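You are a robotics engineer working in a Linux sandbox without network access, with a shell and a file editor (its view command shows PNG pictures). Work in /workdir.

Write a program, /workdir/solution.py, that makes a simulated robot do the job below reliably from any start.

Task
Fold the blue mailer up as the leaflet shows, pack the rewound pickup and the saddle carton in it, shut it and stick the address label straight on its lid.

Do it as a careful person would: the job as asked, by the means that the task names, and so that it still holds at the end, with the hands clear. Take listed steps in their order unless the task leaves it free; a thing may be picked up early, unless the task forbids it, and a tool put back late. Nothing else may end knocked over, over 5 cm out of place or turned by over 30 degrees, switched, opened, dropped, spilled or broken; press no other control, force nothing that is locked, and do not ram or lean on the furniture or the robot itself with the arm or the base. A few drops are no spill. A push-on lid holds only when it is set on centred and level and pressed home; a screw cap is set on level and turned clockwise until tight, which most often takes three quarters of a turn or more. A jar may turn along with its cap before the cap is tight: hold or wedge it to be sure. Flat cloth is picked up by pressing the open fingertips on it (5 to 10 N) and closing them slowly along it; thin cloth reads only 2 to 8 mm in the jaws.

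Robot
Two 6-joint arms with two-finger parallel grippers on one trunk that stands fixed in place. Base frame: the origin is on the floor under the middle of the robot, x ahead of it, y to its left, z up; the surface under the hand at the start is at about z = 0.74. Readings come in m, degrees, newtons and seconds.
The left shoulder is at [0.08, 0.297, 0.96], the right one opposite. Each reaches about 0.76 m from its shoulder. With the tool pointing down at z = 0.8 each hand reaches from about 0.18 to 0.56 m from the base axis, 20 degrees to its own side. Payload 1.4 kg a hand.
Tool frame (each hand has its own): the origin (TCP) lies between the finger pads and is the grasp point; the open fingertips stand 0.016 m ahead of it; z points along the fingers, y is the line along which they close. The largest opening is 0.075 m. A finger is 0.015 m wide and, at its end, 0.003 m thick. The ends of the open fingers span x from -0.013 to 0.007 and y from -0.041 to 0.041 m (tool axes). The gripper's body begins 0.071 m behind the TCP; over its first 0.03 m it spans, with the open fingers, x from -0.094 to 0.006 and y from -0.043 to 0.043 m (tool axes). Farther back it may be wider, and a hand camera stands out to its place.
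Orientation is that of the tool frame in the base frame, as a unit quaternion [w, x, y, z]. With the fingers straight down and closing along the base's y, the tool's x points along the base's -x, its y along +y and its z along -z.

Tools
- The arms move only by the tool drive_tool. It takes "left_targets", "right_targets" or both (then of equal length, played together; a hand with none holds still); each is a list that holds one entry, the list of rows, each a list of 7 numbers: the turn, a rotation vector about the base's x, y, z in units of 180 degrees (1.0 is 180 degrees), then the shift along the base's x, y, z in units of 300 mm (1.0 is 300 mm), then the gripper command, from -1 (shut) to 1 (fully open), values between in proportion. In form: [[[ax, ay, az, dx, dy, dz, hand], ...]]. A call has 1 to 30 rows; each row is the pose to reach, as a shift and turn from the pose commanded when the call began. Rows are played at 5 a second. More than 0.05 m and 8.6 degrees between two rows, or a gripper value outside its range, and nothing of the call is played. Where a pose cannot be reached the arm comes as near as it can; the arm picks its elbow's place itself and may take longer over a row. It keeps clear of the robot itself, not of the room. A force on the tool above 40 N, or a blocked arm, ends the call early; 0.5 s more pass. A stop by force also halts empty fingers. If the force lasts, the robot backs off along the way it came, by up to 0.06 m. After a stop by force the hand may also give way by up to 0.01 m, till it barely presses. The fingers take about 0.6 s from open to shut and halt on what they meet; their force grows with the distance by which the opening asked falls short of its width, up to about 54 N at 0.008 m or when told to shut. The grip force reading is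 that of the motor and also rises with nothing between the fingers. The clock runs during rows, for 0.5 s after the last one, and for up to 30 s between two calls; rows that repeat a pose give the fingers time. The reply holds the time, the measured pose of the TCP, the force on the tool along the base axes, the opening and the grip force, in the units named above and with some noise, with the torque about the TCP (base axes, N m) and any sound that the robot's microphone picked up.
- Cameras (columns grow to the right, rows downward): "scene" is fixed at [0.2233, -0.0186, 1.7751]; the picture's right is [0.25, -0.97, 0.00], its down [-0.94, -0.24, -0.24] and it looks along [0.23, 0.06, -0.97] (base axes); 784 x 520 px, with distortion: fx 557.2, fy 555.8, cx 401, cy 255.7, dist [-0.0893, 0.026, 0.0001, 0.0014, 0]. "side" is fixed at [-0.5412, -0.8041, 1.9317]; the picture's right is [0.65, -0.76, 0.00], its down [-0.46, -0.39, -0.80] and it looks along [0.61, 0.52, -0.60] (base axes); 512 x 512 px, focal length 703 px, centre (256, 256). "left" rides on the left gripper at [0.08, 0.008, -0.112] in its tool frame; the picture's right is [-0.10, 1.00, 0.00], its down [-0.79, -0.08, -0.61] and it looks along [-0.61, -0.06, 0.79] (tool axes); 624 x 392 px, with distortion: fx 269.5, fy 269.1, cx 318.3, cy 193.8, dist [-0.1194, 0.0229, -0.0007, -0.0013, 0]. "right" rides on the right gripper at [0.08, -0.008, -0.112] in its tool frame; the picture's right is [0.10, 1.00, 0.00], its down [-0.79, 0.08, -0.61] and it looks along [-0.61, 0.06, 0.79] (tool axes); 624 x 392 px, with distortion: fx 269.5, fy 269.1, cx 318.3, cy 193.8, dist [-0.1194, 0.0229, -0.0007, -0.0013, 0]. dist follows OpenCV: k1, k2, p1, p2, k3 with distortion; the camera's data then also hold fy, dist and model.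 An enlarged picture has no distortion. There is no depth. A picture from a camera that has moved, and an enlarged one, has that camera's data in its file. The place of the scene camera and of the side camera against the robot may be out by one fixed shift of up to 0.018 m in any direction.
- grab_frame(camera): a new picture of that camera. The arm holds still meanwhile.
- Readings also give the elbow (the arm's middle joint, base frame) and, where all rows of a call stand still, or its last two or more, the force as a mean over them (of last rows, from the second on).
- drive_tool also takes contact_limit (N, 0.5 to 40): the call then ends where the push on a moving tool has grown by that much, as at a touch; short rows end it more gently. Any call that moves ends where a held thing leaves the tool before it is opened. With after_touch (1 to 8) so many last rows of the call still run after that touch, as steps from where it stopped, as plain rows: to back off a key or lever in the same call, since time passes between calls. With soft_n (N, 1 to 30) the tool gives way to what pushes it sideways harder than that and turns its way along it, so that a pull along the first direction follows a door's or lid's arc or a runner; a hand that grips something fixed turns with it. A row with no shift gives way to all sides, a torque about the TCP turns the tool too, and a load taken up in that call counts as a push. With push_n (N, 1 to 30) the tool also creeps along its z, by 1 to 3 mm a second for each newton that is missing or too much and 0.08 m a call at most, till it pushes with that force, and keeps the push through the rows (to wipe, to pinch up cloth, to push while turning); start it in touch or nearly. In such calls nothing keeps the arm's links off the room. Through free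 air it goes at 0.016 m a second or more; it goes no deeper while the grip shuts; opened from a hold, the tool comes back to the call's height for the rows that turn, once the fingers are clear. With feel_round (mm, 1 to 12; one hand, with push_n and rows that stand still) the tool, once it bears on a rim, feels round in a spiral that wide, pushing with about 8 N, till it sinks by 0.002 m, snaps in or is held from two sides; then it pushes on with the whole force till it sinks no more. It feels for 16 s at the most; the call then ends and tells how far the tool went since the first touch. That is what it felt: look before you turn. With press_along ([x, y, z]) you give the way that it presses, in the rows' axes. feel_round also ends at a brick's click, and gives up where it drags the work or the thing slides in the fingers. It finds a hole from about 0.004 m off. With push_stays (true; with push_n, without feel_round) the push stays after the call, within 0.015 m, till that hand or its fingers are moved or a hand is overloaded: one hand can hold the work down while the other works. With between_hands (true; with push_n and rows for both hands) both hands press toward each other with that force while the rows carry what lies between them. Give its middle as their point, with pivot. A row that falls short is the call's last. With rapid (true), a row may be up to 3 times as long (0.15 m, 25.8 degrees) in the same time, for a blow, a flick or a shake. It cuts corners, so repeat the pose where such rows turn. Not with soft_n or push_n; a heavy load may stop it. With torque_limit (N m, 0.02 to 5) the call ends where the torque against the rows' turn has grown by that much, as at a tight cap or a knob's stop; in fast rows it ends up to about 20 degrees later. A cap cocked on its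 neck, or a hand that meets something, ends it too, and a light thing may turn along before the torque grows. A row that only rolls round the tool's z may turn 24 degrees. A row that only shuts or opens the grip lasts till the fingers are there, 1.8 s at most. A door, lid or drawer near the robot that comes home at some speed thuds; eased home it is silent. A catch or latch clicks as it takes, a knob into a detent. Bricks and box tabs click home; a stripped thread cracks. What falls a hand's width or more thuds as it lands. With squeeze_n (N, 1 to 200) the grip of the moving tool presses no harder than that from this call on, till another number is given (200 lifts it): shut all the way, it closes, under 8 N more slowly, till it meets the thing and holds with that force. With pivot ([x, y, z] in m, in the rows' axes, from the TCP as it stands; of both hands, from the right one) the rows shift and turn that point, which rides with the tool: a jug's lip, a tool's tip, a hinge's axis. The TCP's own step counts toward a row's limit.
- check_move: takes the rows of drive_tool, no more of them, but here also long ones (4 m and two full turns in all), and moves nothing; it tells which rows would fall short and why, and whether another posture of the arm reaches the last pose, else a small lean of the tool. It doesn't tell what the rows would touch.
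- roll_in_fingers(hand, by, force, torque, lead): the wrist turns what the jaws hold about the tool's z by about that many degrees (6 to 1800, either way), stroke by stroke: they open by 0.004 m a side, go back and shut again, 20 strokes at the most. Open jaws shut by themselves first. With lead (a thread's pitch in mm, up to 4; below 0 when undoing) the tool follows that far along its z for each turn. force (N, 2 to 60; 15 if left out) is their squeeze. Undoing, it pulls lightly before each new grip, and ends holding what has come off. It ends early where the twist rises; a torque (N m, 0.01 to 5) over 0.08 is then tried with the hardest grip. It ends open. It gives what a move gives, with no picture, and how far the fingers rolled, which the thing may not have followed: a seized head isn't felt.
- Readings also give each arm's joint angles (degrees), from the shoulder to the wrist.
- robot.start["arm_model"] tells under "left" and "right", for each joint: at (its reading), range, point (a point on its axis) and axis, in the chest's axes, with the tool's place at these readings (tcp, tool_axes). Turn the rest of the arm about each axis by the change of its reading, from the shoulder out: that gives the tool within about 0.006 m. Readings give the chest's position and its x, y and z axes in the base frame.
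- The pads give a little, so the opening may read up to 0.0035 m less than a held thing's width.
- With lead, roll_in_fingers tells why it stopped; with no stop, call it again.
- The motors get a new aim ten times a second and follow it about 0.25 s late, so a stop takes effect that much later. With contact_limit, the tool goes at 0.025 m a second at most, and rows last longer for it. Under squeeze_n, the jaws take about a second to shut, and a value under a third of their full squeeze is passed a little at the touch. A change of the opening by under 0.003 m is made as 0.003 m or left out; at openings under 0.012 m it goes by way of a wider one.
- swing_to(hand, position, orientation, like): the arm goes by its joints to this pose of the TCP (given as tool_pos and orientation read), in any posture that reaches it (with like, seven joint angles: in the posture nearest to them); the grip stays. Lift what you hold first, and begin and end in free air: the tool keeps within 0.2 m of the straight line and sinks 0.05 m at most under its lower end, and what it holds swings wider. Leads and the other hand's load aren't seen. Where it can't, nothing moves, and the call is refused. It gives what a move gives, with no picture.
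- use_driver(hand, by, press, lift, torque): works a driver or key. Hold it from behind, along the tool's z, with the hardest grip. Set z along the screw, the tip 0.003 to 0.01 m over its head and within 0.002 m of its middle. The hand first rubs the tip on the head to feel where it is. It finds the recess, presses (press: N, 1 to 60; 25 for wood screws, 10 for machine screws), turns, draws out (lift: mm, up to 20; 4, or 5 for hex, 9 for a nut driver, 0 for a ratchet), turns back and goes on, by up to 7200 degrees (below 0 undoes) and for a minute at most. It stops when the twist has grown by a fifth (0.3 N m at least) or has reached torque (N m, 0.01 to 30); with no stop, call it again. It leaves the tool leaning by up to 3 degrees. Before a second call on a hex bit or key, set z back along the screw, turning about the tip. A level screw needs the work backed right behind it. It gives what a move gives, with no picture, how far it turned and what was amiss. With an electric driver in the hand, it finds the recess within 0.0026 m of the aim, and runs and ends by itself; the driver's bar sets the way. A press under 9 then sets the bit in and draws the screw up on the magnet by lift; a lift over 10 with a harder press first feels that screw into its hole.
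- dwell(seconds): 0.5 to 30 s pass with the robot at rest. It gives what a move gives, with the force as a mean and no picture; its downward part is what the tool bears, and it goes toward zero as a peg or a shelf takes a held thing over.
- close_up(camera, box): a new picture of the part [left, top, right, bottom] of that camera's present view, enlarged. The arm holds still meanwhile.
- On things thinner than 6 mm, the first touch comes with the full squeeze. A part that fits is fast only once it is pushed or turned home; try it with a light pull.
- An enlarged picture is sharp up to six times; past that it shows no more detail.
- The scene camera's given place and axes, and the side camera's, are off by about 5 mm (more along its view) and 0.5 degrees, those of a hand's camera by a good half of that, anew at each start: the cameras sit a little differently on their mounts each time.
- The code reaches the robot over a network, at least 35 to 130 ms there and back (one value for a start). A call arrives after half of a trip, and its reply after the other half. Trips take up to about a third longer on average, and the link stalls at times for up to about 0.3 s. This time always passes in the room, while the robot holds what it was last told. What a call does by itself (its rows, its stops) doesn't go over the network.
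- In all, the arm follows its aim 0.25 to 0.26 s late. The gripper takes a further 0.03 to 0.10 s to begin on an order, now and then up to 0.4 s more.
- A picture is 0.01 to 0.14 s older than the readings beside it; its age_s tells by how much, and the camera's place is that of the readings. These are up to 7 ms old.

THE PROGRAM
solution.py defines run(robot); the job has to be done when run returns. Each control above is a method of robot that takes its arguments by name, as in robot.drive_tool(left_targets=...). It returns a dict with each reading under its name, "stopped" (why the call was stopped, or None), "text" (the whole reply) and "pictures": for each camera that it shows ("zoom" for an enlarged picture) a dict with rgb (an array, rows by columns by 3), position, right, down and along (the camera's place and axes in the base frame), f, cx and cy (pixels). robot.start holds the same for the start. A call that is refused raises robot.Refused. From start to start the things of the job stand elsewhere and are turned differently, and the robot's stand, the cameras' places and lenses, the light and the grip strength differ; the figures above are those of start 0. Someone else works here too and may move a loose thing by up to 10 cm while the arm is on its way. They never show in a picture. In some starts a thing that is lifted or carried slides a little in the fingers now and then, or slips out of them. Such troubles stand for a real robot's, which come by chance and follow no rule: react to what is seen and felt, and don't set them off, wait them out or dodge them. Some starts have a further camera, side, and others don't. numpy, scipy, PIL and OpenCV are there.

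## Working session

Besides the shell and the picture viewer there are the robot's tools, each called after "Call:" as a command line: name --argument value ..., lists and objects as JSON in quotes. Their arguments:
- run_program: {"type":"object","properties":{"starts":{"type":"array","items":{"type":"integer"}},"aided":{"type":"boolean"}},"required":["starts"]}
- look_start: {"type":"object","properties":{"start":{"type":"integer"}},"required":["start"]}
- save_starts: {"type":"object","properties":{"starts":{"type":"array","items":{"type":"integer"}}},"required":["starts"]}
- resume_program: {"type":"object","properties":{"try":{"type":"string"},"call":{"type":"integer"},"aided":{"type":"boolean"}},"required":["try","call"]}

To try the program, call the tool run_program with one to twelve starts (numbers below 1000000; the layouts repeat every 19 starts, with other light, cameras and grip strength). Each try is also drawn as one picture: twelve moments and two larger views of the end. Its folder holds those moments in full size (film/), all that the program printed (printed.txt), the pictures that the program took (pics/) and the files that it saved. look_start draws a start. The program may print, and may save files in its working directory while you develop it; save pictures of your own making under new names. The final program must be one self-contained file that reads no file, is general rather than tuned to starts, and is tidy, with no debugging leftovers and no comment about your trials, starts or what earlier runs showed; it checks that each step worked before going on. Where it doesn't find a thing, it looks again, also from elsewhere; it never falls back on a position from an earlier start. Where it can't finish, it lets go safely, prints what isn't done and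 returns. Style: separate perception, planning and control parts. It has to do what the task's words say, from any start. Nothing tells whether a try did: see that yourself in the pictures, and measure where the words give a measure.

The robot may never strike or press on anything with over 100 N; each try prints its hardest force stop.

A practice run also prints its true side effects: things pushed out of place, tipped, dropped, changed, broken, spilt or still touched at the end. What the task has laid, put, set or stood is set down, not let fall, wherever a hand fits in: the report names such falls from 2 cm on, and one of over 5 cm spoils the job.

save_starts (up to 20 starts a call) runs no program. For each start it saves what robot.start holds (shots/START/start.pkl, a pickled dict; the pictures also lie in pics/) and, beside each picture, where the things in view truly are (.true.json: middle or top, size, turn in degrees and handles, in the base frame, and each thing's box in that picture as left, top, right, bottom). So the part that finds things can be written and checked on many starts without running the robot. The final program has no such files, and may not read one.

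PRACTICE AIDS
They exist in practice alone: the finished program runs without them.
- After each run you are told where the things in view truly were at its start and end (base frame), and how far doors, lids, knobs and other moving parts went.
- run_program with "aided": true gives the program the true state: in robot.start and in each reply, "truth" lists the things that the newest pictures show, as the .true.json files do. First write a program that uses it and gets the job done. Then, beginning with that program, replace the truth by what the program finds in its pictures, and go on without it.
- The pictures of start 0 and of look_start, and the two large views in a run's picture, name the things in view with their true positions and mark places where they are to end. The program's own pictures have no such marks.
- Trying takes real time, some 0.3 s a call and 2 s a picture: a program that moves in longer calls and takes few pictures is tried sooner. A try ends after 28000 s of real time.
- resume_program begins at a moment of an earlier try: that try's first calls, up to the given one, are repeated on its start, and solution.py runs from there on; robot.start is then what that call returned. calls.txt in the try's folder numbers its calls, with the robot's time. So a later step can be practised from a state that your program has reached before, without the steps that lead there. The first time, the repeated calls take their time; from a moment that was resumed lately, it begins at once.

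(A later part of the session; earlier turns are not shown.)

```bash
cd /workdir && cat src/55_strokes.py
```

```text
# ======================================================================================
# Planning: the strokes that fold the card
# ======================================================================================

def all_attitudes():
    """The hand's axes for every lean up to 72 degrees and every roll."""
    leans = [np.eye(3)] + [turn((cos(way), sin(way), 0), 12 * ring) for ring in range(1, 7)
                           for way in np.arange(0, 360, 360 / (8, 12, 18, 24, 36, 36)[ring - 1])]
    return np.array([lean @ turn(Z, roll) @ DOWN for lean in leans for roll in np.arange(0, 360, 22.5)])


ATTITUDES = all_attitudes()
LEANS = np.degrees(np.arccos(-ATTITUDES[:, 2, 2]))
LIFT_OPENING = 44.0
PIN_FORCE = 22.0
OUTER, INNER = -1, 1
TIP_BALLS = HAND_BALLS[HAND_BALLS[:, 2] > -50]


def tip_poses(mailer, point, *normals):
    """Poses of the shut fingers whose tip rests, at a point, on planes with these normals."""
    axes = mailer.frame[:3, :3] @ ATTITUDES
    return pose(point + sum((np.abs(normal @ axes) @ (6.5, 3, 0))[:, None] * normal for normal in normals), axes)


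def grip_axes(panel, slope, slant, sign):
    """Axes, in the flat blank's frame, of a hand that meets a panel's free edge.

    The fingers close across a plane that rises from the crease at the slope, and slant within that plane."""
    back = turn(Z, slant) @ PANELS[panel].outward
    return turn(PANELS[panel].axis, slope) @ np.c_[np.cross(back, sign * Z), sign * Z, -back]


def grip_pose(mailer, panel, tip, slant, sign):
    """The fingers on both faces of a panel, their tips at a point of the flat blank."""
    return mailer.panel_frames()[panel] @ pose((*tip, CARD / 2), grip_axes(panel, 0, slant, sign))


def push_stop(mailer, panel, point, force=0.0, gap=0.0, face=OUTER, finger=0, opening=0.0, touch=(), attitudes=ATTITUDES,
              flank=8.0, **more):
    """One finger (1 or -1), or both shut (0), on a face of a panel, the tip over a point of the flat blank.

    Where the finger leans past the panel's edge, its flank bears on that edge instead, which is avoided beyond some millimetres."""
    frame, outline, axes = mailer.panel_frames()[panel], PANELS[panel], mailer.frame[:3, :3] @ attitudes
    centres, radii = np.split(TIP_BALLS[finger * TIP_BALLS[:, 1] >= 0], [3], 1)
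    balls = centres @ np.swapaxes(frame[:3, :3].T @ axes, 1, 2)
    beside = np.maximum(((balls[..., :2] + point) @ outline.normals.T - outline.limits).max(-1), 0)
    reach = np.sqrt(np.maximum(radii.T ** 2 - beside ** 2, 0))
    depths = np.where((reach > 0) | (radii.T < 1.6), reach - face * balls[..., 2], -np.inf)
    depth = depths.max(1)
    heights = CARD / 2 + face * (CARD / 2 + gap + depth)
    places = apply(frame, np.c_[np.tile(point, (len(depth), 1)), heights]) - finger * opening / 2 * axes[:, :, 1]
    stop = Stop(pose(places, axes), mailer, opening, -face * force * frame[:3, 2], (panel, *touch), **more)
    stop.cost += 1.7 * (1 + attitudes[:, 2, 2]) + ((depth - depths[:, radii[:, 0] < 2].max(1)) / flank) ** 2
    return stop


def bent(mailer, shares, slope):
    """The mailer with a chain of creases bent further, each by its share, until the last panel has a slope."""
    more = max(slope - sum(mailer.angles[name] for name in shares), 0)
    return mailer.folded({name: mailer.angles[name] + share * more for name, share in shares.items()})


def pad_stop(mailer, panel, shares, point, lean, slant, sign, below=0.0, beyond=0.0, press=0.0, lift=0.0,
             opening=LIFT_OPENING, speed=30):
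    """The end of the outer finger's pad at a point of a panel's underside, or below it or farther in."""
    frame = mailer.panel_frames()[panel]
    along = -frame[:3, :3] @ PANELS[panel].outward
    axes = mailer.frame[:3, :3] @ grip_axes(panel, 90 - lean, slant, sign)
    at = apply(frame, (*point, 0)) + beyond * along - below * Z
    at[2] = max(at[2], mailer.frame[2, 3] + 3 * sin(lean) + 6 * abs(sin(slant)))
    return Stop(pose(at + sign * axes[:, 1] * opening / 2, axes), mailer, opening, press * along + lift * frame[:3, 2],
                ("table", *shares), speed=speed)


def pry_stroke(mailer, panel, edge, shares, slope, slant, sign):
    """Press a finger's pad against a cut edge that lies on the table and draw it up by friction."""
    def stop(state, **more):
        return pad_stop(state, panel, shares, edge, 7, slant, sign, **more)

    stops = [stop(mailer, below=-22, beyond=-6, speed=50), stop(mailer, below=9, beyond=-6, lift=-3.5),
             stop(mailer, below=9, beyond=5, press=7, lift=-3.5), stop(mailer, below=9, beyond=5, press=7, lift=-3)]
    stops += [stop(bent(mailer, shares, part * slope), beyond=5, press=7, lift=1.5 + part, speed=10 + 15 * part) for part in (0.1, 0.3, 0.5, 0.75, 1)]
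    raised = stops[-1].mailer
    stops.append(stop(raised, beyond=-10, speed=60))
    stops[-1].mailer = mailer.sprung_back({name: raised.angles[name] for name in shares})
    return stops[:4], stops[4:-1], stops[-1:]


def scoop_stroke(mailer, panel, edge, tip, shares, slope, slant, sign):
    """Bring a finger under the edge of a panel that stands a little off the table, slide in and grip it."""
    def stop(state, lean, slanted, point=edge, **more):
        return pad_stop(state, panel, shares, point, lean, slanted * slant, sign, **more)

    stops = [stop(mailer, 12, 0.3, below=-20, beyond=-9, speed=50), stop(mailer, 12, 0.3, below=9, beyond=-9, lift=-1.5),
             stop(mailer, 12, 0.3, below=9, beyond=2, press=4.5, lift=-1.5)]
    for part in (0.4, 0.55, 0.7, 0.85, 1):
        stops.append(stop(bent(mailer, shares, part * slope), 12 + (78 - slope) * (part - 0.25) / 0.75, part,
                          below=4, beyond=4 * part + 2, press=5 - 3 * part, lift=1))
    state = stops[-1].mailer
    stops.append(stop(state, 90 - slope, 1, tip, opening=16))
    stops[-1].ignore = (panel,)
    return stops + [Stop(grip_pose(state, panel, tip, slant, sign), state, 0, touch=("table", *shares), ignore=(panel,), speed=25)]


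def hold_down(mailer, wall, angle, opening):
    """The force with which a hand that turns a wall has to keep the base on the table."""
    return -Z * (0 if opening else 0.7 + mailer.torque(wall, angle) / 80)


def ear_grip(mailer, wall, side, tip, slant, sign):
    """Makes the stops of a hand that holds a wall's ear; the ear may be bent to any angle that leaves it room."""
    s, w, ear = SIDE[side], 1 if wall == "back" else -1, f"{side} {wall} ear"

    def stop(angle, opening=0.0, back=0.0, bends=np.arange(0, 61, 7.5), speed=45):
        bends = np.array([bend for bend in bends if 43.5 * sin(bend - 4) * -cos(angle) < 3.5 * sin(angle)] or [0])
        poses = [grip_pose(mailer.folded({wall: angle, ear: bend}), ear, (s * tip[0], w * tip[1]), s * w * slant, sign)
                 @ pose(-back * Z) for bend in bends]
        return Stop(poses, mailer.folded({wall: angle}), opening, hold_down(mailer, wall, angle, opening),
                    ("table", wall, f"{side} wing"), (ear,), bends ** 2 / 2500, speed)
    return stop


def turn_and_leave(stop, mailer, wall, ear, first, top):
    """Turn a gripped wall to an angle; then back to where it will rest, and let go."""
    rested = mailer.sprung_back({wall: top}, held=True)
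    rest, bend = rested.angles[wall], mailer.angles[ear] / 2
    there = [stop(angle) for angle in np.linspace(first, top, 2 + int((top - first) / 13))[1:-1]] + [stop(top, bends=[-6 if top < 120 else 0])]
    back = [stop(angle, speed=60) for angle in np.linspace(top, rest, 5)[1:]]
    for part, share in zip(back, (0.75, 0.5, 0.25, 0)):
        part.force = share * there[-1].force - (1 - share) * 0.7 * Z
    leave = [stop(rest, 26, away, np.maximum(bend + np.array([-15, -7, 0, 7]), 0), 60) for away in (0, 22, 45)]
    leave[-1].mailer = rested
    return there, back + leave


def raise_stroke(mailer, wall, side, top, tip, slope, slant, sign):
    """Scoop up an ear and turn its wall up by it: the stops to take hold, to turn, and to leave."""
    s, w, ear = SIDE[side], 1 if wall == "back" else -1, f"{side} {wall} ear"
    take = scoop_stroke(mailer, ear, (s * 127.5, w * 76), (s * tip[0], w * tip[1]), {ear: 1}, slope, s * w * slant, sign)
    mailer = mailer.sprung_back({ear: slope})
    return take, *turn_and_leave(ear_grip(mailer, wall, side, tip, slant, sign), mailer, wall, ear, mailer.angles[wall], top)


def regrip_stroke(mailer, wall, side, top, tip, ahead, slant, sign):
    """Grip the ear of a half-raised wall, the hand some degrees ahead of the wall, and turn the wall on."""
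    ear, stop = f"{side} {wall} ear", ear_grip(mailer, wall, side, tip, slant, sign)
    first, bends = mailer.angles[wall] + ahead, np.maximum(mailer.angles[ear] + np.array([-15, -7, 0, 7]), 0)
    take = [stop(first, opening, away, bends) for opening, away in ((48, 45), (48, 22), (48, 0), (0, 0))]
    for part in take[:-1]:
        part.mailer = mailer
        part.poses[:, :3, 3] += stop(mailer.angles[wall], bends=bends[:1]).pose[:3, 3] - take[-1].pose[:3, 3]
    return take, *turn_and_leave(stop, mailer, wall, ear, first, top)


def edge_hold_stroke(mailer, panel, crease, angle, tip, depth, slant, sign):
    """Grip a raised panel, which brings a crease to an angle, just to have a hold on the mailer."""
    def stop(opening, away, state):
        axes = grip_pose(held, panel, tip, slant, sign)[:3, :3]
        return Stop(pose(grip_pose(state, panel, tip, slant, sign)[:3, 3], axes) @ pose(-away * Z), state, opening,
                    -Z * (0 if opening else 0.7), ("table", *(name for name in PANELS if PANELS[name].parent == panel)), (panel,))

    held = mailer.folded({crease: angle})
    opened = [stop(44, part * depth, mailer) for part in (0, 0.5, 1)]
    return opened[::-1] + [stop(0, 0, held)], [], opened


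def tipped(mailer, tilt=None):
    """The mailer rocked back until it lies on its lid, with its base and front wall in the air; or part of the way."""
    back = mailer.angles["back"] - (0 if mailer.angles["base"] > 10 else 3)
    return mailer.folded({"back": back, "base": back if tilt is None else tilt})


def tip_stroke(mailer, along):
    """Press the half-raised lid down to the table, where it stays."""
    def press(share, gap=0.0):
        return push_stop(tipped(mailer, share * tipped(mailer).angles["base"]), "lid", (along, 135), gap=gap, face=INNER, speed=45,
                         touch=("table", "back"))
    return [press(0, 14), press(0)], [press(share) for share in (0.3, 0.6, 0.9)], [press(1, 25)]


def lay_stroke(mailer, along, first, top, slant, sign):
    """Grip the front wall of the tipped mailer, the fingers at some slope, and lay the base down with that wall upright."""
    def stop(tilt, slope, opening=0.0, away=0.0, state=None):
        held = mailer.folded({"base": tilt, "front": slope - tilt})
        grip = grip_pose(held, "front", (along, -91), slant, sign)
        grip[:3, 3] = grip_pose(state or held, "front", (along, -91), slant, sign)[:3, 3]
        return Stop(grip @ pose(-away * Z), state or held, opening, -Z * (0 if opening else 0.5 + (slope - tilt) / 40),
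                    ("table", "front", *EARS["front"]), () if opening else ("front",), speed=60)

    mailer = tipped(mailer)
    tilt, rested = mailer.angles["base"], mailer.sprung_back({"front": top}).folded({"base": 0, "back": mailer.angles["back"] + 3})
    take = [stop(tilt, first, opening, away, mailer) for opening, away in ((56, 42), (56, 20), (56, 0), (0, 0))]
    there = [stop(tilt * (1 - share), first + share * (top - first)) for share in (0.25, 0.5, 0.75, 1)]
    return take, there, [stop(0, 76), stop(0, 76, 50, 0, rested), stop(0, 76, 50, 30, rested)]


def front_stroke(mailer, along):
    """Push the half-raised front wall right over."""
    def push(angle, load=1.0, gap=0.0, reach=46):
        return push_stop(mailer.folded({"front": angle}), "front", (along, -HALF_DEPTH - reach), load * mailer.torque("front", angle) / reach,
                         gap, touch=EARS["front"], speed=45)

    now, rest = mailer.angles["front"], mailer.sprung_back({"front": FULL_FOLD}, held=True).angles["front"]
    there = [push(angle) for angle in (60, 76, 92, 108, 124, 137, 147) if angle > now + 4]
    return [push(now, 0, 12), push(now, 0)], there, [push(130, 0.6), push(112, 0.3), push(95, 0), push(rest, 0, 10)]


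def ear_stroke(mailer, wall, side):
    """Push the ear of a raised wall right round; low down, and dragging it down so that the wall stays up."""
    s, w, ear = SIDE[side], 1 if wall == "back" else -1, f"{side} {wall} ear"

    def push(angle, load=0.0, gap=0.0, drag=0.0):
        state = mailer.folded({ear: angle, wall: mailer.angles[wall] + drag * max(84 - mailer.angles[wall], 0)})
        stop = push_stop(state, ear, (s * 117, w * (69 - 6 * drag)), load * mailer.torque(ear, angle) / 37, gap, touch=("table", "base"), flank=1.0, speed=55)
        stop.force[2] -= 1.2 * drag * (load > 0)
        return stop

    now = mailer.angles[ear]
    course = ((25, 2, 0), (50, 2, 0), (75, 1.5, 0.3), (100, 1, 0.7), (120, 1, 1), (138, 0.7, 1), (152, 0.5, 1))
    there = [push(angle, load, 0, drag) for angle, load, drag in course if angle > now + 5]
    return [push(now, 0, 13), push(now)], there, [push(130, 0.5, 0, 1), push(105, 0.1, 0, 1), push(88, 0, 3, 1), push(88, 0, 14)]


def side_creases(side):
    return [f"{side} {part}" for part in ("outer", "top", "inner")]


def roll_stroke(mailer, side, sign):
    """Lift a side flap with one finger, back its outer wall with the other, curl it over the ears and pinch it home."""
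    s, (outer, top, inner) = SIDE[side], side_creases(side)
    ears = [f"{side} {wall} ear" for wall in EARS]
    mailer = mailer if mailer.rise(inner) > 6 else mailer.folded({top: 24})

    def stop(panel, reach, wall, hem, lean, opening, inward=0.0, up=0.0, gap=0.0, speed=35):
        angles = {outer: wall, top: min(hem, 90), inner: hem - 90} | dict.fromkeys(ears, wall)
        state = mailer.folded({name: max(angle, mailer.angles[name]) for name, angle in angles.items()})
        attitudes = np.array([grip_axes(outer, 90 - lean, s * slant, sign) for slant in range(-40, 11, 10)])
        part = push_stop(state, panel, (PANELS[panel].hinge[0] + s * reach, 0), 0, gap, OUTER, sign if panel == inner else -sign, opening,
                         ("table", outer, top, inner), attitudes, speed=speed, ignore=(outer, top, inner, *ears) if panel == outer else ())
        part.force = mailer.direction(-s * inward, 0, up)
        return part

    take = [stop(inner, 72, 0, 0, 56, 0, gap=14), stop(inner, 44, 0, 0, 58, 0, gap=2)]
    lift = [stop(inner, *row) for row in ((33, 10, 36, 58, 0, 0.5, 1), (21, 22, 42, 60, 0, 1, 1), (13, 40, 45, 60, 0, 2, 0.5),
                                          (13, 62, 48, 60, 12, 2.5, 0), (13, 80, 50, 60, 34, 3, -1))]
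    curl = [stop(outer, *row) for row in ((37, 91, 50, 60, 40, 5, -1), (37, 91, 67, 48, 44, 5, -2), (37, 91, 85, 32, 46, 5, -2),
                                          (37, 91, 104, 16, 46, 4, -3), (36, 91, 120, 0, 42, 3, -3), (33, 91, 145, 0, 28, 2, -3),
                                          (30, 90, 170, 0, 16, 1, -3))]
    pinch = [stop(outer, 30, 90, 180, 0, 9, 0, -3), stop(outer, 30, 90, 180, 0, 24, gap=7.5), stop(outer, 30, 90, 180, 0, 24, gap=7.5)]
    pinch[0].opening, pinch[2].poses = 0, pose(45 * Z) @ pinch[2].poses
    return take, lift + curl + pinch[:1], pinch[1:]


def spots_near(x, y, xs, ys):
    """Places to hold the card down, each with a cost for its distance from the best."""
    return [(a, b, np.hypot(a - x, b - y) / 30) for a in xs for b in ys]


def ear_spots(wall, side):
    s, w = SIDE[side], 1 if wall == "back" else -1
    return spots_near(-s * 10, w * 10, [-s * x for x in (10, 35, 50)], [w * y for y in (-15, 10)])


def far_spots(side):
    return spots_near(-SIDE[side] * 45, 0, [-SIDE[side] * x for x in (25, 45, 60)], (-18, 0, 18))


def pry_ways(mailer, panel):
    """Ways to lift an ear or a side flap that lies on the table, so that it stays a little off it."""
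    side, part = panel.split()[:2]
    s = SIDE[side]
    if part in EARS:
        edges, shares, slope, spots = [(s * 127.5, 76 if part == "back" else -76)], {panel: 1}, 42, ear_spots(part, side)
    else:
        edges, shares, slope, spots = [(s * 204.3, y) for y in (-22, 22)], dict(zip(side_creases(side), (0.08, 0.7, 0.22))), 64, far_spots(side)
    return [Way(side, abs(slant) / 10, pry_stroke, panel, edge, shares, slope, slant, sign, spots=spots)
            for edge in edges for slant in (0, 20, -20) for sign in (1, -1)]


def raise_ways(mailer):
    return [Way(hand, (100 - top) / 10, raise_stroke, "back", hand, top, (109, 88), 45, slant, SIDE[hand],
                spots=ear_spots("back", hand), lifts=f"{hand} back ear")
            for hand in HANDS for top in (100, 88) for slant in (31, 34)]


def tip_ways(mailer):
    return [Way(hand, 0, tip_stroke, SIDE[hand] * 45) for hand in HANDS]


def lay_ways(mailer):
    return [Way(hand, (first - 60) / 25 + (100 - top) / 40 + slant / 40, lay_stroke, SIDE[hand] * 32, first, top, SIDE[hand] * slant, sign)
            for hand in HANDS for first in (60, 76) for top in (100, 90) for slant in (0, 22) for sign in (1, -1)]


def front_ways(mailer):
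    return [Way(hand, along / 60, front_stroke, SIDE[hand] * along,
                spots=spots_near(0, 15, [-SIDE[hand] * x for x in (0, 15, 30, 45)], (10, 30))) for hand in HANDS for along in (22, 40)]


def overfold_ways(mailer):
    return [Way(hand, ahead / 25 + mailer.angles[f"{OTHER[hand]} back ear"] / 10, regrip_stroke, "back", hand, 143, (111, 85), ahead, slant, -SIDE[hand],
                spots=spots_near(-SIDE[hand] * 120, 0, [-SIDE[hand] * x for x in (120, 135, 165)], (-30, 0)))
            for hand in HANDS for ahead in (12, 22) for slant in (55, 59)]


def ear_ways(mailer, wall, side):
    return [Way(side, 0, ear_stroke, wall, side, spots=far_spots(side))]


def roll_ways(mailer, side):
    return [Way(side, 0, roll_stroke, side, sign, spots=far_spots(side), lifts=f"{side} inner") for sign in (1, -1)]


def ear_hold_stroke(mailer, wall, side, slant, sign):
    """Scoop up the ear of a flat wall just to have a hold on the mailer."""
    take = raise_stroke(mailer, wall, side, 0, (105, 80), 45, slant, sign)[0]
    held = take[-1]
    leave = [Stop(held.pose @ pose(-away * Z), held.mailer, 18, touch=held.touch, ignore=held.ignore) for away in (0, 20, 45)]
    leave[-1].mailer = mailer.sprung_back({f"{side} {wall} ear": 45})
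    return take, [], leave


def holding_ways(mailer):
    """Ways to take hold of the mailer in order to slide it."""
    ways = []
    for hand, (wall, angle) in itertools.product(HANDS, ((wall, mailer.angles[wall]) for wall in EARS)):
        s = SIDE[hand]
        if angle < 12:
            ways += [Way(hand, 3 + abs(slant) / 30, ear_hold_stroke, wall, hand, slant, s, spots=ear_spots(wall, hand), lifts=f"{hand} {wall} ear")
                     for slant in (0, 20, -15)]
        elif wall == "front" and angle > 40:
            ways += [Way(hand, 0.3, edge_hold_stroke, wall, wall, max(76, angle), (s * 30, -93), 42, s * slant, sign) for slant in (0, 25) for sign in (1, -1)]
    return ways


def carry(stop, goal):
    """Stops that slide the mailer to another place while the hand holds it as at this stop."""
    start = stop.mailer.frame
    count = int(np.ceil(np.linalg.norm((goal - start)[:2, 3]) / 50 + np.linalg.norm(turn_between(start, goal)) / 14 - 0.01))
    return [stop.at(blend(start, goal, (i + 1) / count)) for i in range(count)]


def transfer_stroke(mailer, name, start, goal, pitch, roll):
    """Grip a thing across its width and lift it; lower it at a goal; and leave it."""
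    width, grip = SIZES[name][1], pose((0, 0, 5), turn(Y, pitch) @ turn(Z, roll) @ DOWN)

    def stop(frame, up, opening, speed=55):
        return Stop(pose(up * Z) @ frame @ grip, mailer, opening, touch=("table", "base"), ignore=(name,), speed=speed)

    wide, tight, loose = min(width + 30, 72), width - 5, width + 7
    take = [stop(start, 60, wide), stop(start, 25, wide), stop(start, 0, wide, 40), stop(start, 0, tight, 30)]
    there = [stop(start, 45, tight), stop(goal, 80, tight), stop(goal, 40, tight), stop(goal, 12, tight), stop(goal, -1, tight, 25)]
    return take, there, [stop(goal, 0, loose, 25), stop(goal, 35, loose), stop(goal, 75, loose)]


def transfer_ways(name, start, goals):
    """Ways to take a thing to one of some (pose, cost) goals."""
    return [Way(hand, cost + abs(pitch) / 30, transfer_stroke, name, start, goal @ pose(axes=turn(Z, flip)), pitch, roll)
            for hand in HANDS for goal, cost in goals for flip in (0, 180) for roll in (0, 180) for pitch in (0, 16, -16)]


def lying_flat(mailer):
    return [name for name in PANELS if mailer.panel_frames()[name][2, 2] > 0.995]


def pin_stop(mailer, spots, aside=0.0):
    """The stop of a hand that holds the card down, at best leaning aside (along X) by some degrees; spots are (x, y, cost)."""
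    steep = LEANS < 50
    leaning = 2.7 * ((ATTITUDES[steep, :2, 2] + (sin(aside), 0)) ** 2).sum(1) * (3 if aside else 1)
    cost = np.concatenate([leaning + extra for _, _, extra in spots])
    poses = np.concatenate([tip_poses(mailer, mailer.point(x, y, CARD), Z)[steep] for x, y, _ in spots])
    return Stop(poses, mailer, 0, -PIN_FORCE * Z, ("table", *lying_flat(mailer)), cost=cost, speed=30)


def plan_pin(arm, room, stop, states, others):
    """Choose a pinning pose that is clear of the other arm and of the mailer in all its states."""
    order = np.argsort(stop.cost)
    best = np.inf
    for first in range(0, len(order), 400):
        chosen = order[first:first + 400]
        if stop.cost[chosen[0]] > best:
            break
        cost = rate(arm, room, stop, chosen, others)
        for state in states:
            chosen, cost = chosen[np.isfinite(cost)], cost[np.isfinite(cost)]
            later = Stop(stop.poses, state, stop.opening, touch=stop.touch, cost=stop.cost)
            cost = np.maximum(cost, rate(arm, room, later, chosen, None))
        if cost.min(initial=np.inf) < best:
            best, stop.pose = cost.min(), stop.poses[chosen[cost.argmin()]]
    return best
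```

```bash
cd /workdir && cat src/60_control.py src/70_job.py
```

```text
# ======================================================================================
# Control
# ======================================================================================

class Rig:
    """Drives the arms along true fingertip poses and takes calibrated pictures."""

    def __init__(self, robot):
        self.robot = robot
        self.reply = start = robot.start
        self.arms = {hand: Arm(hand, start["arm_model"][hand], start["chest position"]) for hand in HANDS}
        self.calibration = Calibration(self.arms)
        self.lenses = {name: View(picture) for name, picture in start["pictures"].items()}
        self.mounts = {hand: inverse(self.read_tip(hand)) @ self.lenses[hand].given for hand in HANDS}
        self.command = {hand: self.read_tip(hand) for hand in HANDS}
        self.grip = dict.fromkeys(HANDS, FULL_OPENING)
        self.sounds = []

    def read_tip(self, hand):
        w, x, y, z = self.reply[f"{hand}_orientation"]
        axes = Rotation.from_quat([x, y, z, w]).as_matrix()
        return pose(1000 * np.array(self.reply[f"{hand}_tool_pos"]), axes) @ TIP_IN_TOOL

    def motor(self, hand):
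        return np.radians(np.array(self.reply[f"{hand}_joint angles"])[REAL_JOINTS])

    def tip(self, hand):
        """Where the fingertips truly are."""
        arm = self.arms[hand]
        return arm.forward(arm.true_joints(arm.solve(self.read_tip(hand))[0]))

    def opening(self, hand):
        return 1000 * self.reply[f"{hand}_opening"]

    def force(self, hand):
        return np.array(self.reply[f"{hand}_wrist_force"])

    def balls(self, hand):
        return self.arms[hand].balls(self.arms[hand].solve(self.tip(hand))[0][None], self.opening(hand))

    def commanded(self, hand, stop):
        """The pose to command so that the fingertips truly come to a stop's pose and press with its force."""
        arm = self.arms[hand]
        q, slack = arm.solve(stop.pose)
        if slack < -12:
            raise Trouble(f"a pose is out of the {hand} arm's reach")
        return arm.forward(arm.motor_joints(q) + (arm.lead(q, stop.force) if stop.force.any() else 0))

    def follow(self, hand, stops, hold=1, **options):
        return self.follow_together({hand: stops}, hold, **options)

    def follow_together(self, strokes, hold=1, **options):
        """Move hands in step through their stops; gives False if the robot cut the move short."""
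        poses, grips, durations = {}, {}, []
        for hand, stops in strokes.items():
            path = poses[hand] = np.array([self.command[hand]] + [self.commanded(hand, stop) for stop in stops])
            grips[hand] = np.array([self.grip[hand]] + [stop.opening for stop in stops])
            steps = np.array([stop.speed for stop in stops]) / 5
            durations += [np.linalg.norm(np.diff(path[:, :3, 3], axis=0), axis=1) / np.minimum(steps, 42),
                          np.linalg.norm(turn_between(path[:-1], path[1:]), axis=1) / np.minimum(steps * 0.6, 7.5),
                          np.abs(np.diff(grips[hand])) / (2 * steps)]
        clock = np.r_[0, np.cumsum(1e-6 + np.max(durations, 0))]
        times = np.linspace(0, clock[-1], int(np.ceil(clock[-1])) + 1)[1:]
        places = np.interp(np.r_[times, [clock[-1]] * hold], clock, np.arange(len(clock)))
        for first in range(0, len(places), 30):
            part, targets = places[first:first + 30], {}
            legs = np.minimum(part.astype(int), len(clock) - 2)
            for hand in strokes:
                path = np.array([blend(*poses[hand][leg:leg + 2], place - leg) for leg, place in zip(legs, part)])
                grip = np.interp(part, np.arange(len(clock)), grips[hand])
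                start, tools = self.command[hand] @ inverse(TIP_IN_TOOL), path @ inverse(TIP_IN_TOOL)
                rows = np.c_[turn_between(start, tools) / 180, (tools - start)[:, :3, 3] / 300, 2 * grip / FULL_OPENING - 1]
                targets[f"{hand}_targets"] = [rows.tolist()]
                self.command[hand], self.grip[hand] = path[-1], grip[-1]
            self.reply = self.robot.drive_tool(**targets, **options)
            if self.reply["stopped"] or "out of reach" in self.reply["text"]:
                self.command |= {hand: self.read_tip(hand) for hand in strokes}
                return False
        return True

    def wait(self, seconds):
        self.reply = self.robot.dwell(seconds=seconds)

    def look(self, camera, around=None, radius=None):
        """A picture, enlarged to a ball round a point if one is given."""
        if around is None:
            self.reply = self.reply | self.robot.grab_frame(camera=camera)
            return self.placed(View(self.reply["pictures"][camera]), camera)
        lens = self.lenses[camera]
        frame = self.camera_frame(camera)
        half = radius * lens.focal[0] / np.linalg.norm(around - frame[:3, 3]) * lens.size / lens.size[1]
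        half = np.clip(half, lens.size / 12, lens.size / 2 - 1)
        middle = np.clip(lens.project(around, frame), half, lens.size - half)
        self.reply = self.reply | self.robot.close_up(camera=camera, box=[int(v) for v in (*middle - half, *middle + half)])
        return self.placed(View(self.reply["pictures"]["zoom"]), camera)

    def camera_frame(self, camera):
        mount = small_motion(self.calibration.mounts.get(camera, np.zeros(6)))
        return (self.tip(camera) @ self.mounts[camera] if camera in HANDS else self.lenses[camera].given) @ mount

    def placed(self, view, camera):
        if camera in HANDS:
            arm = self.arms[camera]
            view.hand, view.mount = camera, self.mounts[camera]
            view.motor = arm.solve(self.read_tip(camera))[0]
            view.sag = arm.sag(view.motor)
        view.frame = self.camera_frame(camera)
        return view


# ======================================================================================
# The job
# ======================================================================================

CALIBRATION_POSES = [(0, 0, 0, 0, 170), (25, 30, 80, -30, 110), (-20, -30, 70, 30, 120), (30, -25, -20, 0, 100),
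                     (-15, 30, -70, 20, 120), (20, 0, -100, -20, 130), (-25, 0, 20, 40, 90), (35, 10, 110, 0, 90)]


class Worker:
    """What all steps share: the state of the things, moves through free air, holding and shifting the mailer."""

    def __init__(self, robot):
        self.rig = Rig(robot)
        self.room = Room()
        self.mailer = Mailer(pose(WORK_AREA))
        self.doubts = dict.fromkeys(PANELS, 1.0)
        self.things = {}
        self.pins = {}

    def note(self, name, frame):
        self.things[name], self.room.blocks[name] = frame, obstacle(name, frame)

    def observe(self, camera):
        """Look at the mailer and take it as this camera has it; gives whether it was made out."""
        rig = self.rig
        view = rig.look(camera) if camera in HANDS else rig.look(camera, self.mailer.point(0, 20, 40), 230)
        solid = np.concatenate([np.c_[rig.balls(hand)[0], BALL_RADII] for hand in HANDS])
        doubts = {name: max(doubt, 2 + 3 * (self.mailer.angles[name] > 8)) for name, doubt in self.doubts.items()}
        sight = see_mailer(view, self.mailer, solid, doubts | ({} if self.mailer.angles["base"] else {"base": 1e-6}))
        if sight.good:
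            self.mailer = sight.levelled(rig.tip(camera)[:3, 3] if camera in HANDS else self.mailer.point(0, 0))
            self.mailer = self.mailer.folded({"base": round(self.mailer.angles["base"], 3)})
            self.doubts = sight.doubts
        return sight.good

    def go(self, hand, goal, opening):
        rig = self.rig
        start = rig.tip(hand), rig.grip[hand]
        return rig.follow(hand, plan_route(rig.arms[hand], self.room, self.mailer, start, (goal, opening), rig.balls(OTHER[hand])))

    def park(self, hand, opening=0.0):
        self.unpin(hand)
        goal = natural_pose(self.rig.arms[hand], (300, -SIDE[hand] * 430, 1000))
        if np.linalg.norm((goal - self.rig.tip(hand))[:3, 3]) > 30:
            self.go(hand, goal, opening)

    def make_room(self, hand, stops):
        """Take the other hand away if it is near these stops."""
        if OTHER[hand] not in self.pins and gaps(swept(self.rig.arms[hand], stops[::2]), self.rig.balls(OTHER[hand])).min() < 35:
            self.park(OTHER[hand])

    def pinning(self, hand):
        """The spheres of the other arm if it holds the card down."""
        return self.rig.balls(OTHER[hand]) if OTHER[hand] in self.pins else None

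    def pin(self, way, stops):
        """Have the other hand hold the card down for a way's stops, unless it does so well enough already."""
        rig, hand = self.rig, OTHER[way.hand]
        old = self.pins.get(hand)
        if old and min(np.linalg.norm(old.mailer.point(x, y) - old.pose[:3, 3]) for x, y, _ in way.spots) < 12:
            clear = all(self.room.slack(rig.balls(hand), stop.mailer, old.touch)[0] > -3 for stop in stops[::2])
            if clear and plan_stroke(rig.arms[way.hand], self.room, stops) + 1 > plan_stroke(rig.arms[way.hand], self.room, stops, rig.balls(hand)):
                return
        pin = best_pin(rig.arms, self.room, self.mailer, way, stops)
        if pin is None:
            raise Trouble("no place to hold the mailer down")
        for either in HANDS:
            self.unpin(either)
        self.make_room(hand, [pin])
        self.go(hand, pose(15 * Z) @ pin.pose, 0)
        rig.follow(hand, [Stop(pin.pose, self.mailer, 0, -Z, speed=30), pin])
        self.pins[hand] = pin

    def unpin(self, hand):
        if hand in self.pins:
            at = self.pins.pop(hand).pose
            self.rig.follow(hand, [Stop(at, self.mailer, speed=40), Stop(pose(15 * Z) @ at, self.mailer)])

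    def choose(self, ways, others=None):
        """The best of some ways and its strokes."""
        cost, way, strokes = best_way(self.rig.arms, self.room, self.mailer, ways, others)
        if way is None:
            raise Trouble("no way to reach the card")
        return way, strokes

    def way_for(self, *steps):
        """The way to do the first of some steps, after sliding the mailer to a better place if need be."""
        for attempt in range(4):
            cost, way, _ = best_way(self.rig.arms, self.room, self.mailer, steps[0](self.mailer))
            if cost < 3.5 + attempt:
                break
            goal = place_for(self.rig.arms, self.room, self.mailer, steps)
            if goal is None or np.allclose(goal, self.mailer.frame):
                break
            self.slide(goal)
        if way is None:
            raise Trouble("no place for the mailer where the card can be reached")
        return way

    def carrying(self, ways, goal):
        """The best of some grips, with the mailer slid to a place or as near to it as one grip allows."""
        for share in (1, 0.75, 0.5, 0.3) if goal is not None else ():
            part_way = blend(self.mailer.frame, goal, share)
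            way = best_way(self.rig.arms, self.room, self.mailer, [carried(way, part_way) for way in ways])[1]
            if way:
                return way
        return None

    def slide(self, goal):
        way = self.carrying(holding_ways(self.mailer), goal)
        if way is None:
            raise Trouble("no way to slide the mailer")
        self.perform(way)

    def approach(self, hand, stops):
        """Bring a hand to the first of some stops and look at the mailer from there."""
        self.unpin(hand)
        self.make_room(hand, stops)
        self.go(hand, stops[0].pose, stops[0].opening)
        self.observe(hand)

    def play(self, hand, stops, hold=1):
        if stops:
            self.rig.follow(hand, stops, hold)
            self.expect(stops[-1].mailer)

    def expect(self, mailer):
        self.doubts |= {name: 12.0 for name in PANELS if abs(mailer.angles[name] - self.mailer.angles[name]) > 4}
        self.mailer = mailer

    def perform(self, way, seconds=0):
        """Take up the card, bend it, hold it so for a while, and leave it."""
        hand, other = way.hand, OTHER[way.hand]
        if way.lifts and self.mailer.rise(way.lifts) < 6:
            self.perform(self.choose(pry_ways(self.mailer, way.lifts))[0])
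        take, there, back = self.choose([way])[1]
        slides = not np.allclose(back[-1].mailer.frame, self.mailer.frame)
        self.unpin(hand)
        if way.spots:
            self.pin(way, take if slides else take + there + back)
        else:
            self.park(other)
        self.approach(hand, sum(self.choose([way], None if slides else self.pinning(hand))[1], []))
        take, there, back = self.choose([way], None if slides else self.pinning(hand))[1]
        self.play(hand, take, hold=2)
        if slides:
            self.park(other)
        self.play(hand, there)
        if seconds:
            self.rig.wait(seconds)
        self.play(hand, back)
        self.observe(hand)

    def transfer(self, name, goals):
        """Take a thing from where it lies to one of some (pose, cost) goals."""
        rig = self.rig
        way, (take, there, back) = self.choose(transfer_ways(name, self.things[name], goals))
        hand, arm = way.hand, rig.arms[way.hand]
        self.park(OTHER[hand])
        self.unpin(hand)
        self.go(hand, take[0].pose, take[0].opening)
        self.play(hand, take, hold=3)
        self.play(hand, there[:1])
        del self.room.blocks[name]
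        corners = box_corners(np.maximum(np.subtract(SIZES[name], 18), 0), (0, 0, 12))[::2]
        arm.load = apply(inverse(take[-1].pose) @ self.things[name], corners)
        self.go(hand, there[1].pose, there[1].opening)
        arm.load = NO_LOAD
        self.play(hand, there[2:])
        self.play(hand, back)
        self.note(name, back[0].pose @ inverse(take[-1].pose) @ self.things[name])

    def clear_table(self):
        """Set the things that are to be packed aside, if they lie where the work will be."""
        for name in sorted(ITEMS, key=lambda name: distance_from_work(self.mailer, self.things[name])):
            now = max(FAR_ENOUGH - distance_from_work(self.mailer, self.things[name]), 0) / 12
            places = [place for place in parking_places(self.rig.arms["left"], self.room, self.mailer, name) if place[1] < now - 2.5]
            if places:
                self.transfer(name, places[:40:2])


class Folder(Worker):
    """The steps of the leaflet."""

    def raise_walls(self):
        self.perform(self.way_for(raise_ways, lay_ways), 8)
        self.lay_down()
        self.perform(self.way_for(front_ways, overfold_ways), 15)
        self.perform(self.way_for(overfold_ways), 15)

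    def lay_down(self):
        self.perform(self.choose(tip_ways(self.mailer))[0])
        ways = lay_ways(self.mailer)
        goal = place_for(self.rig.arms, self.room, ways[0].strokes(self.mailer)[-1][-1].mailer, [front_ways, overfold_ways])
        self.perform(self.carrying(ways, goal) or self.choose(ways)[0])

    def fold_ears(self):
        for side, wall in itertools.product(HANDS, ("back", "front")):
            self.perform(self.way_for(functools.partial(ear_ways, wall=wall, side=side)), 4)

    def roll_sides(self):
        for side in HANDS:
            self.perform(self.way_for(functools.partial(roll_ways, side=side)), 1)
```

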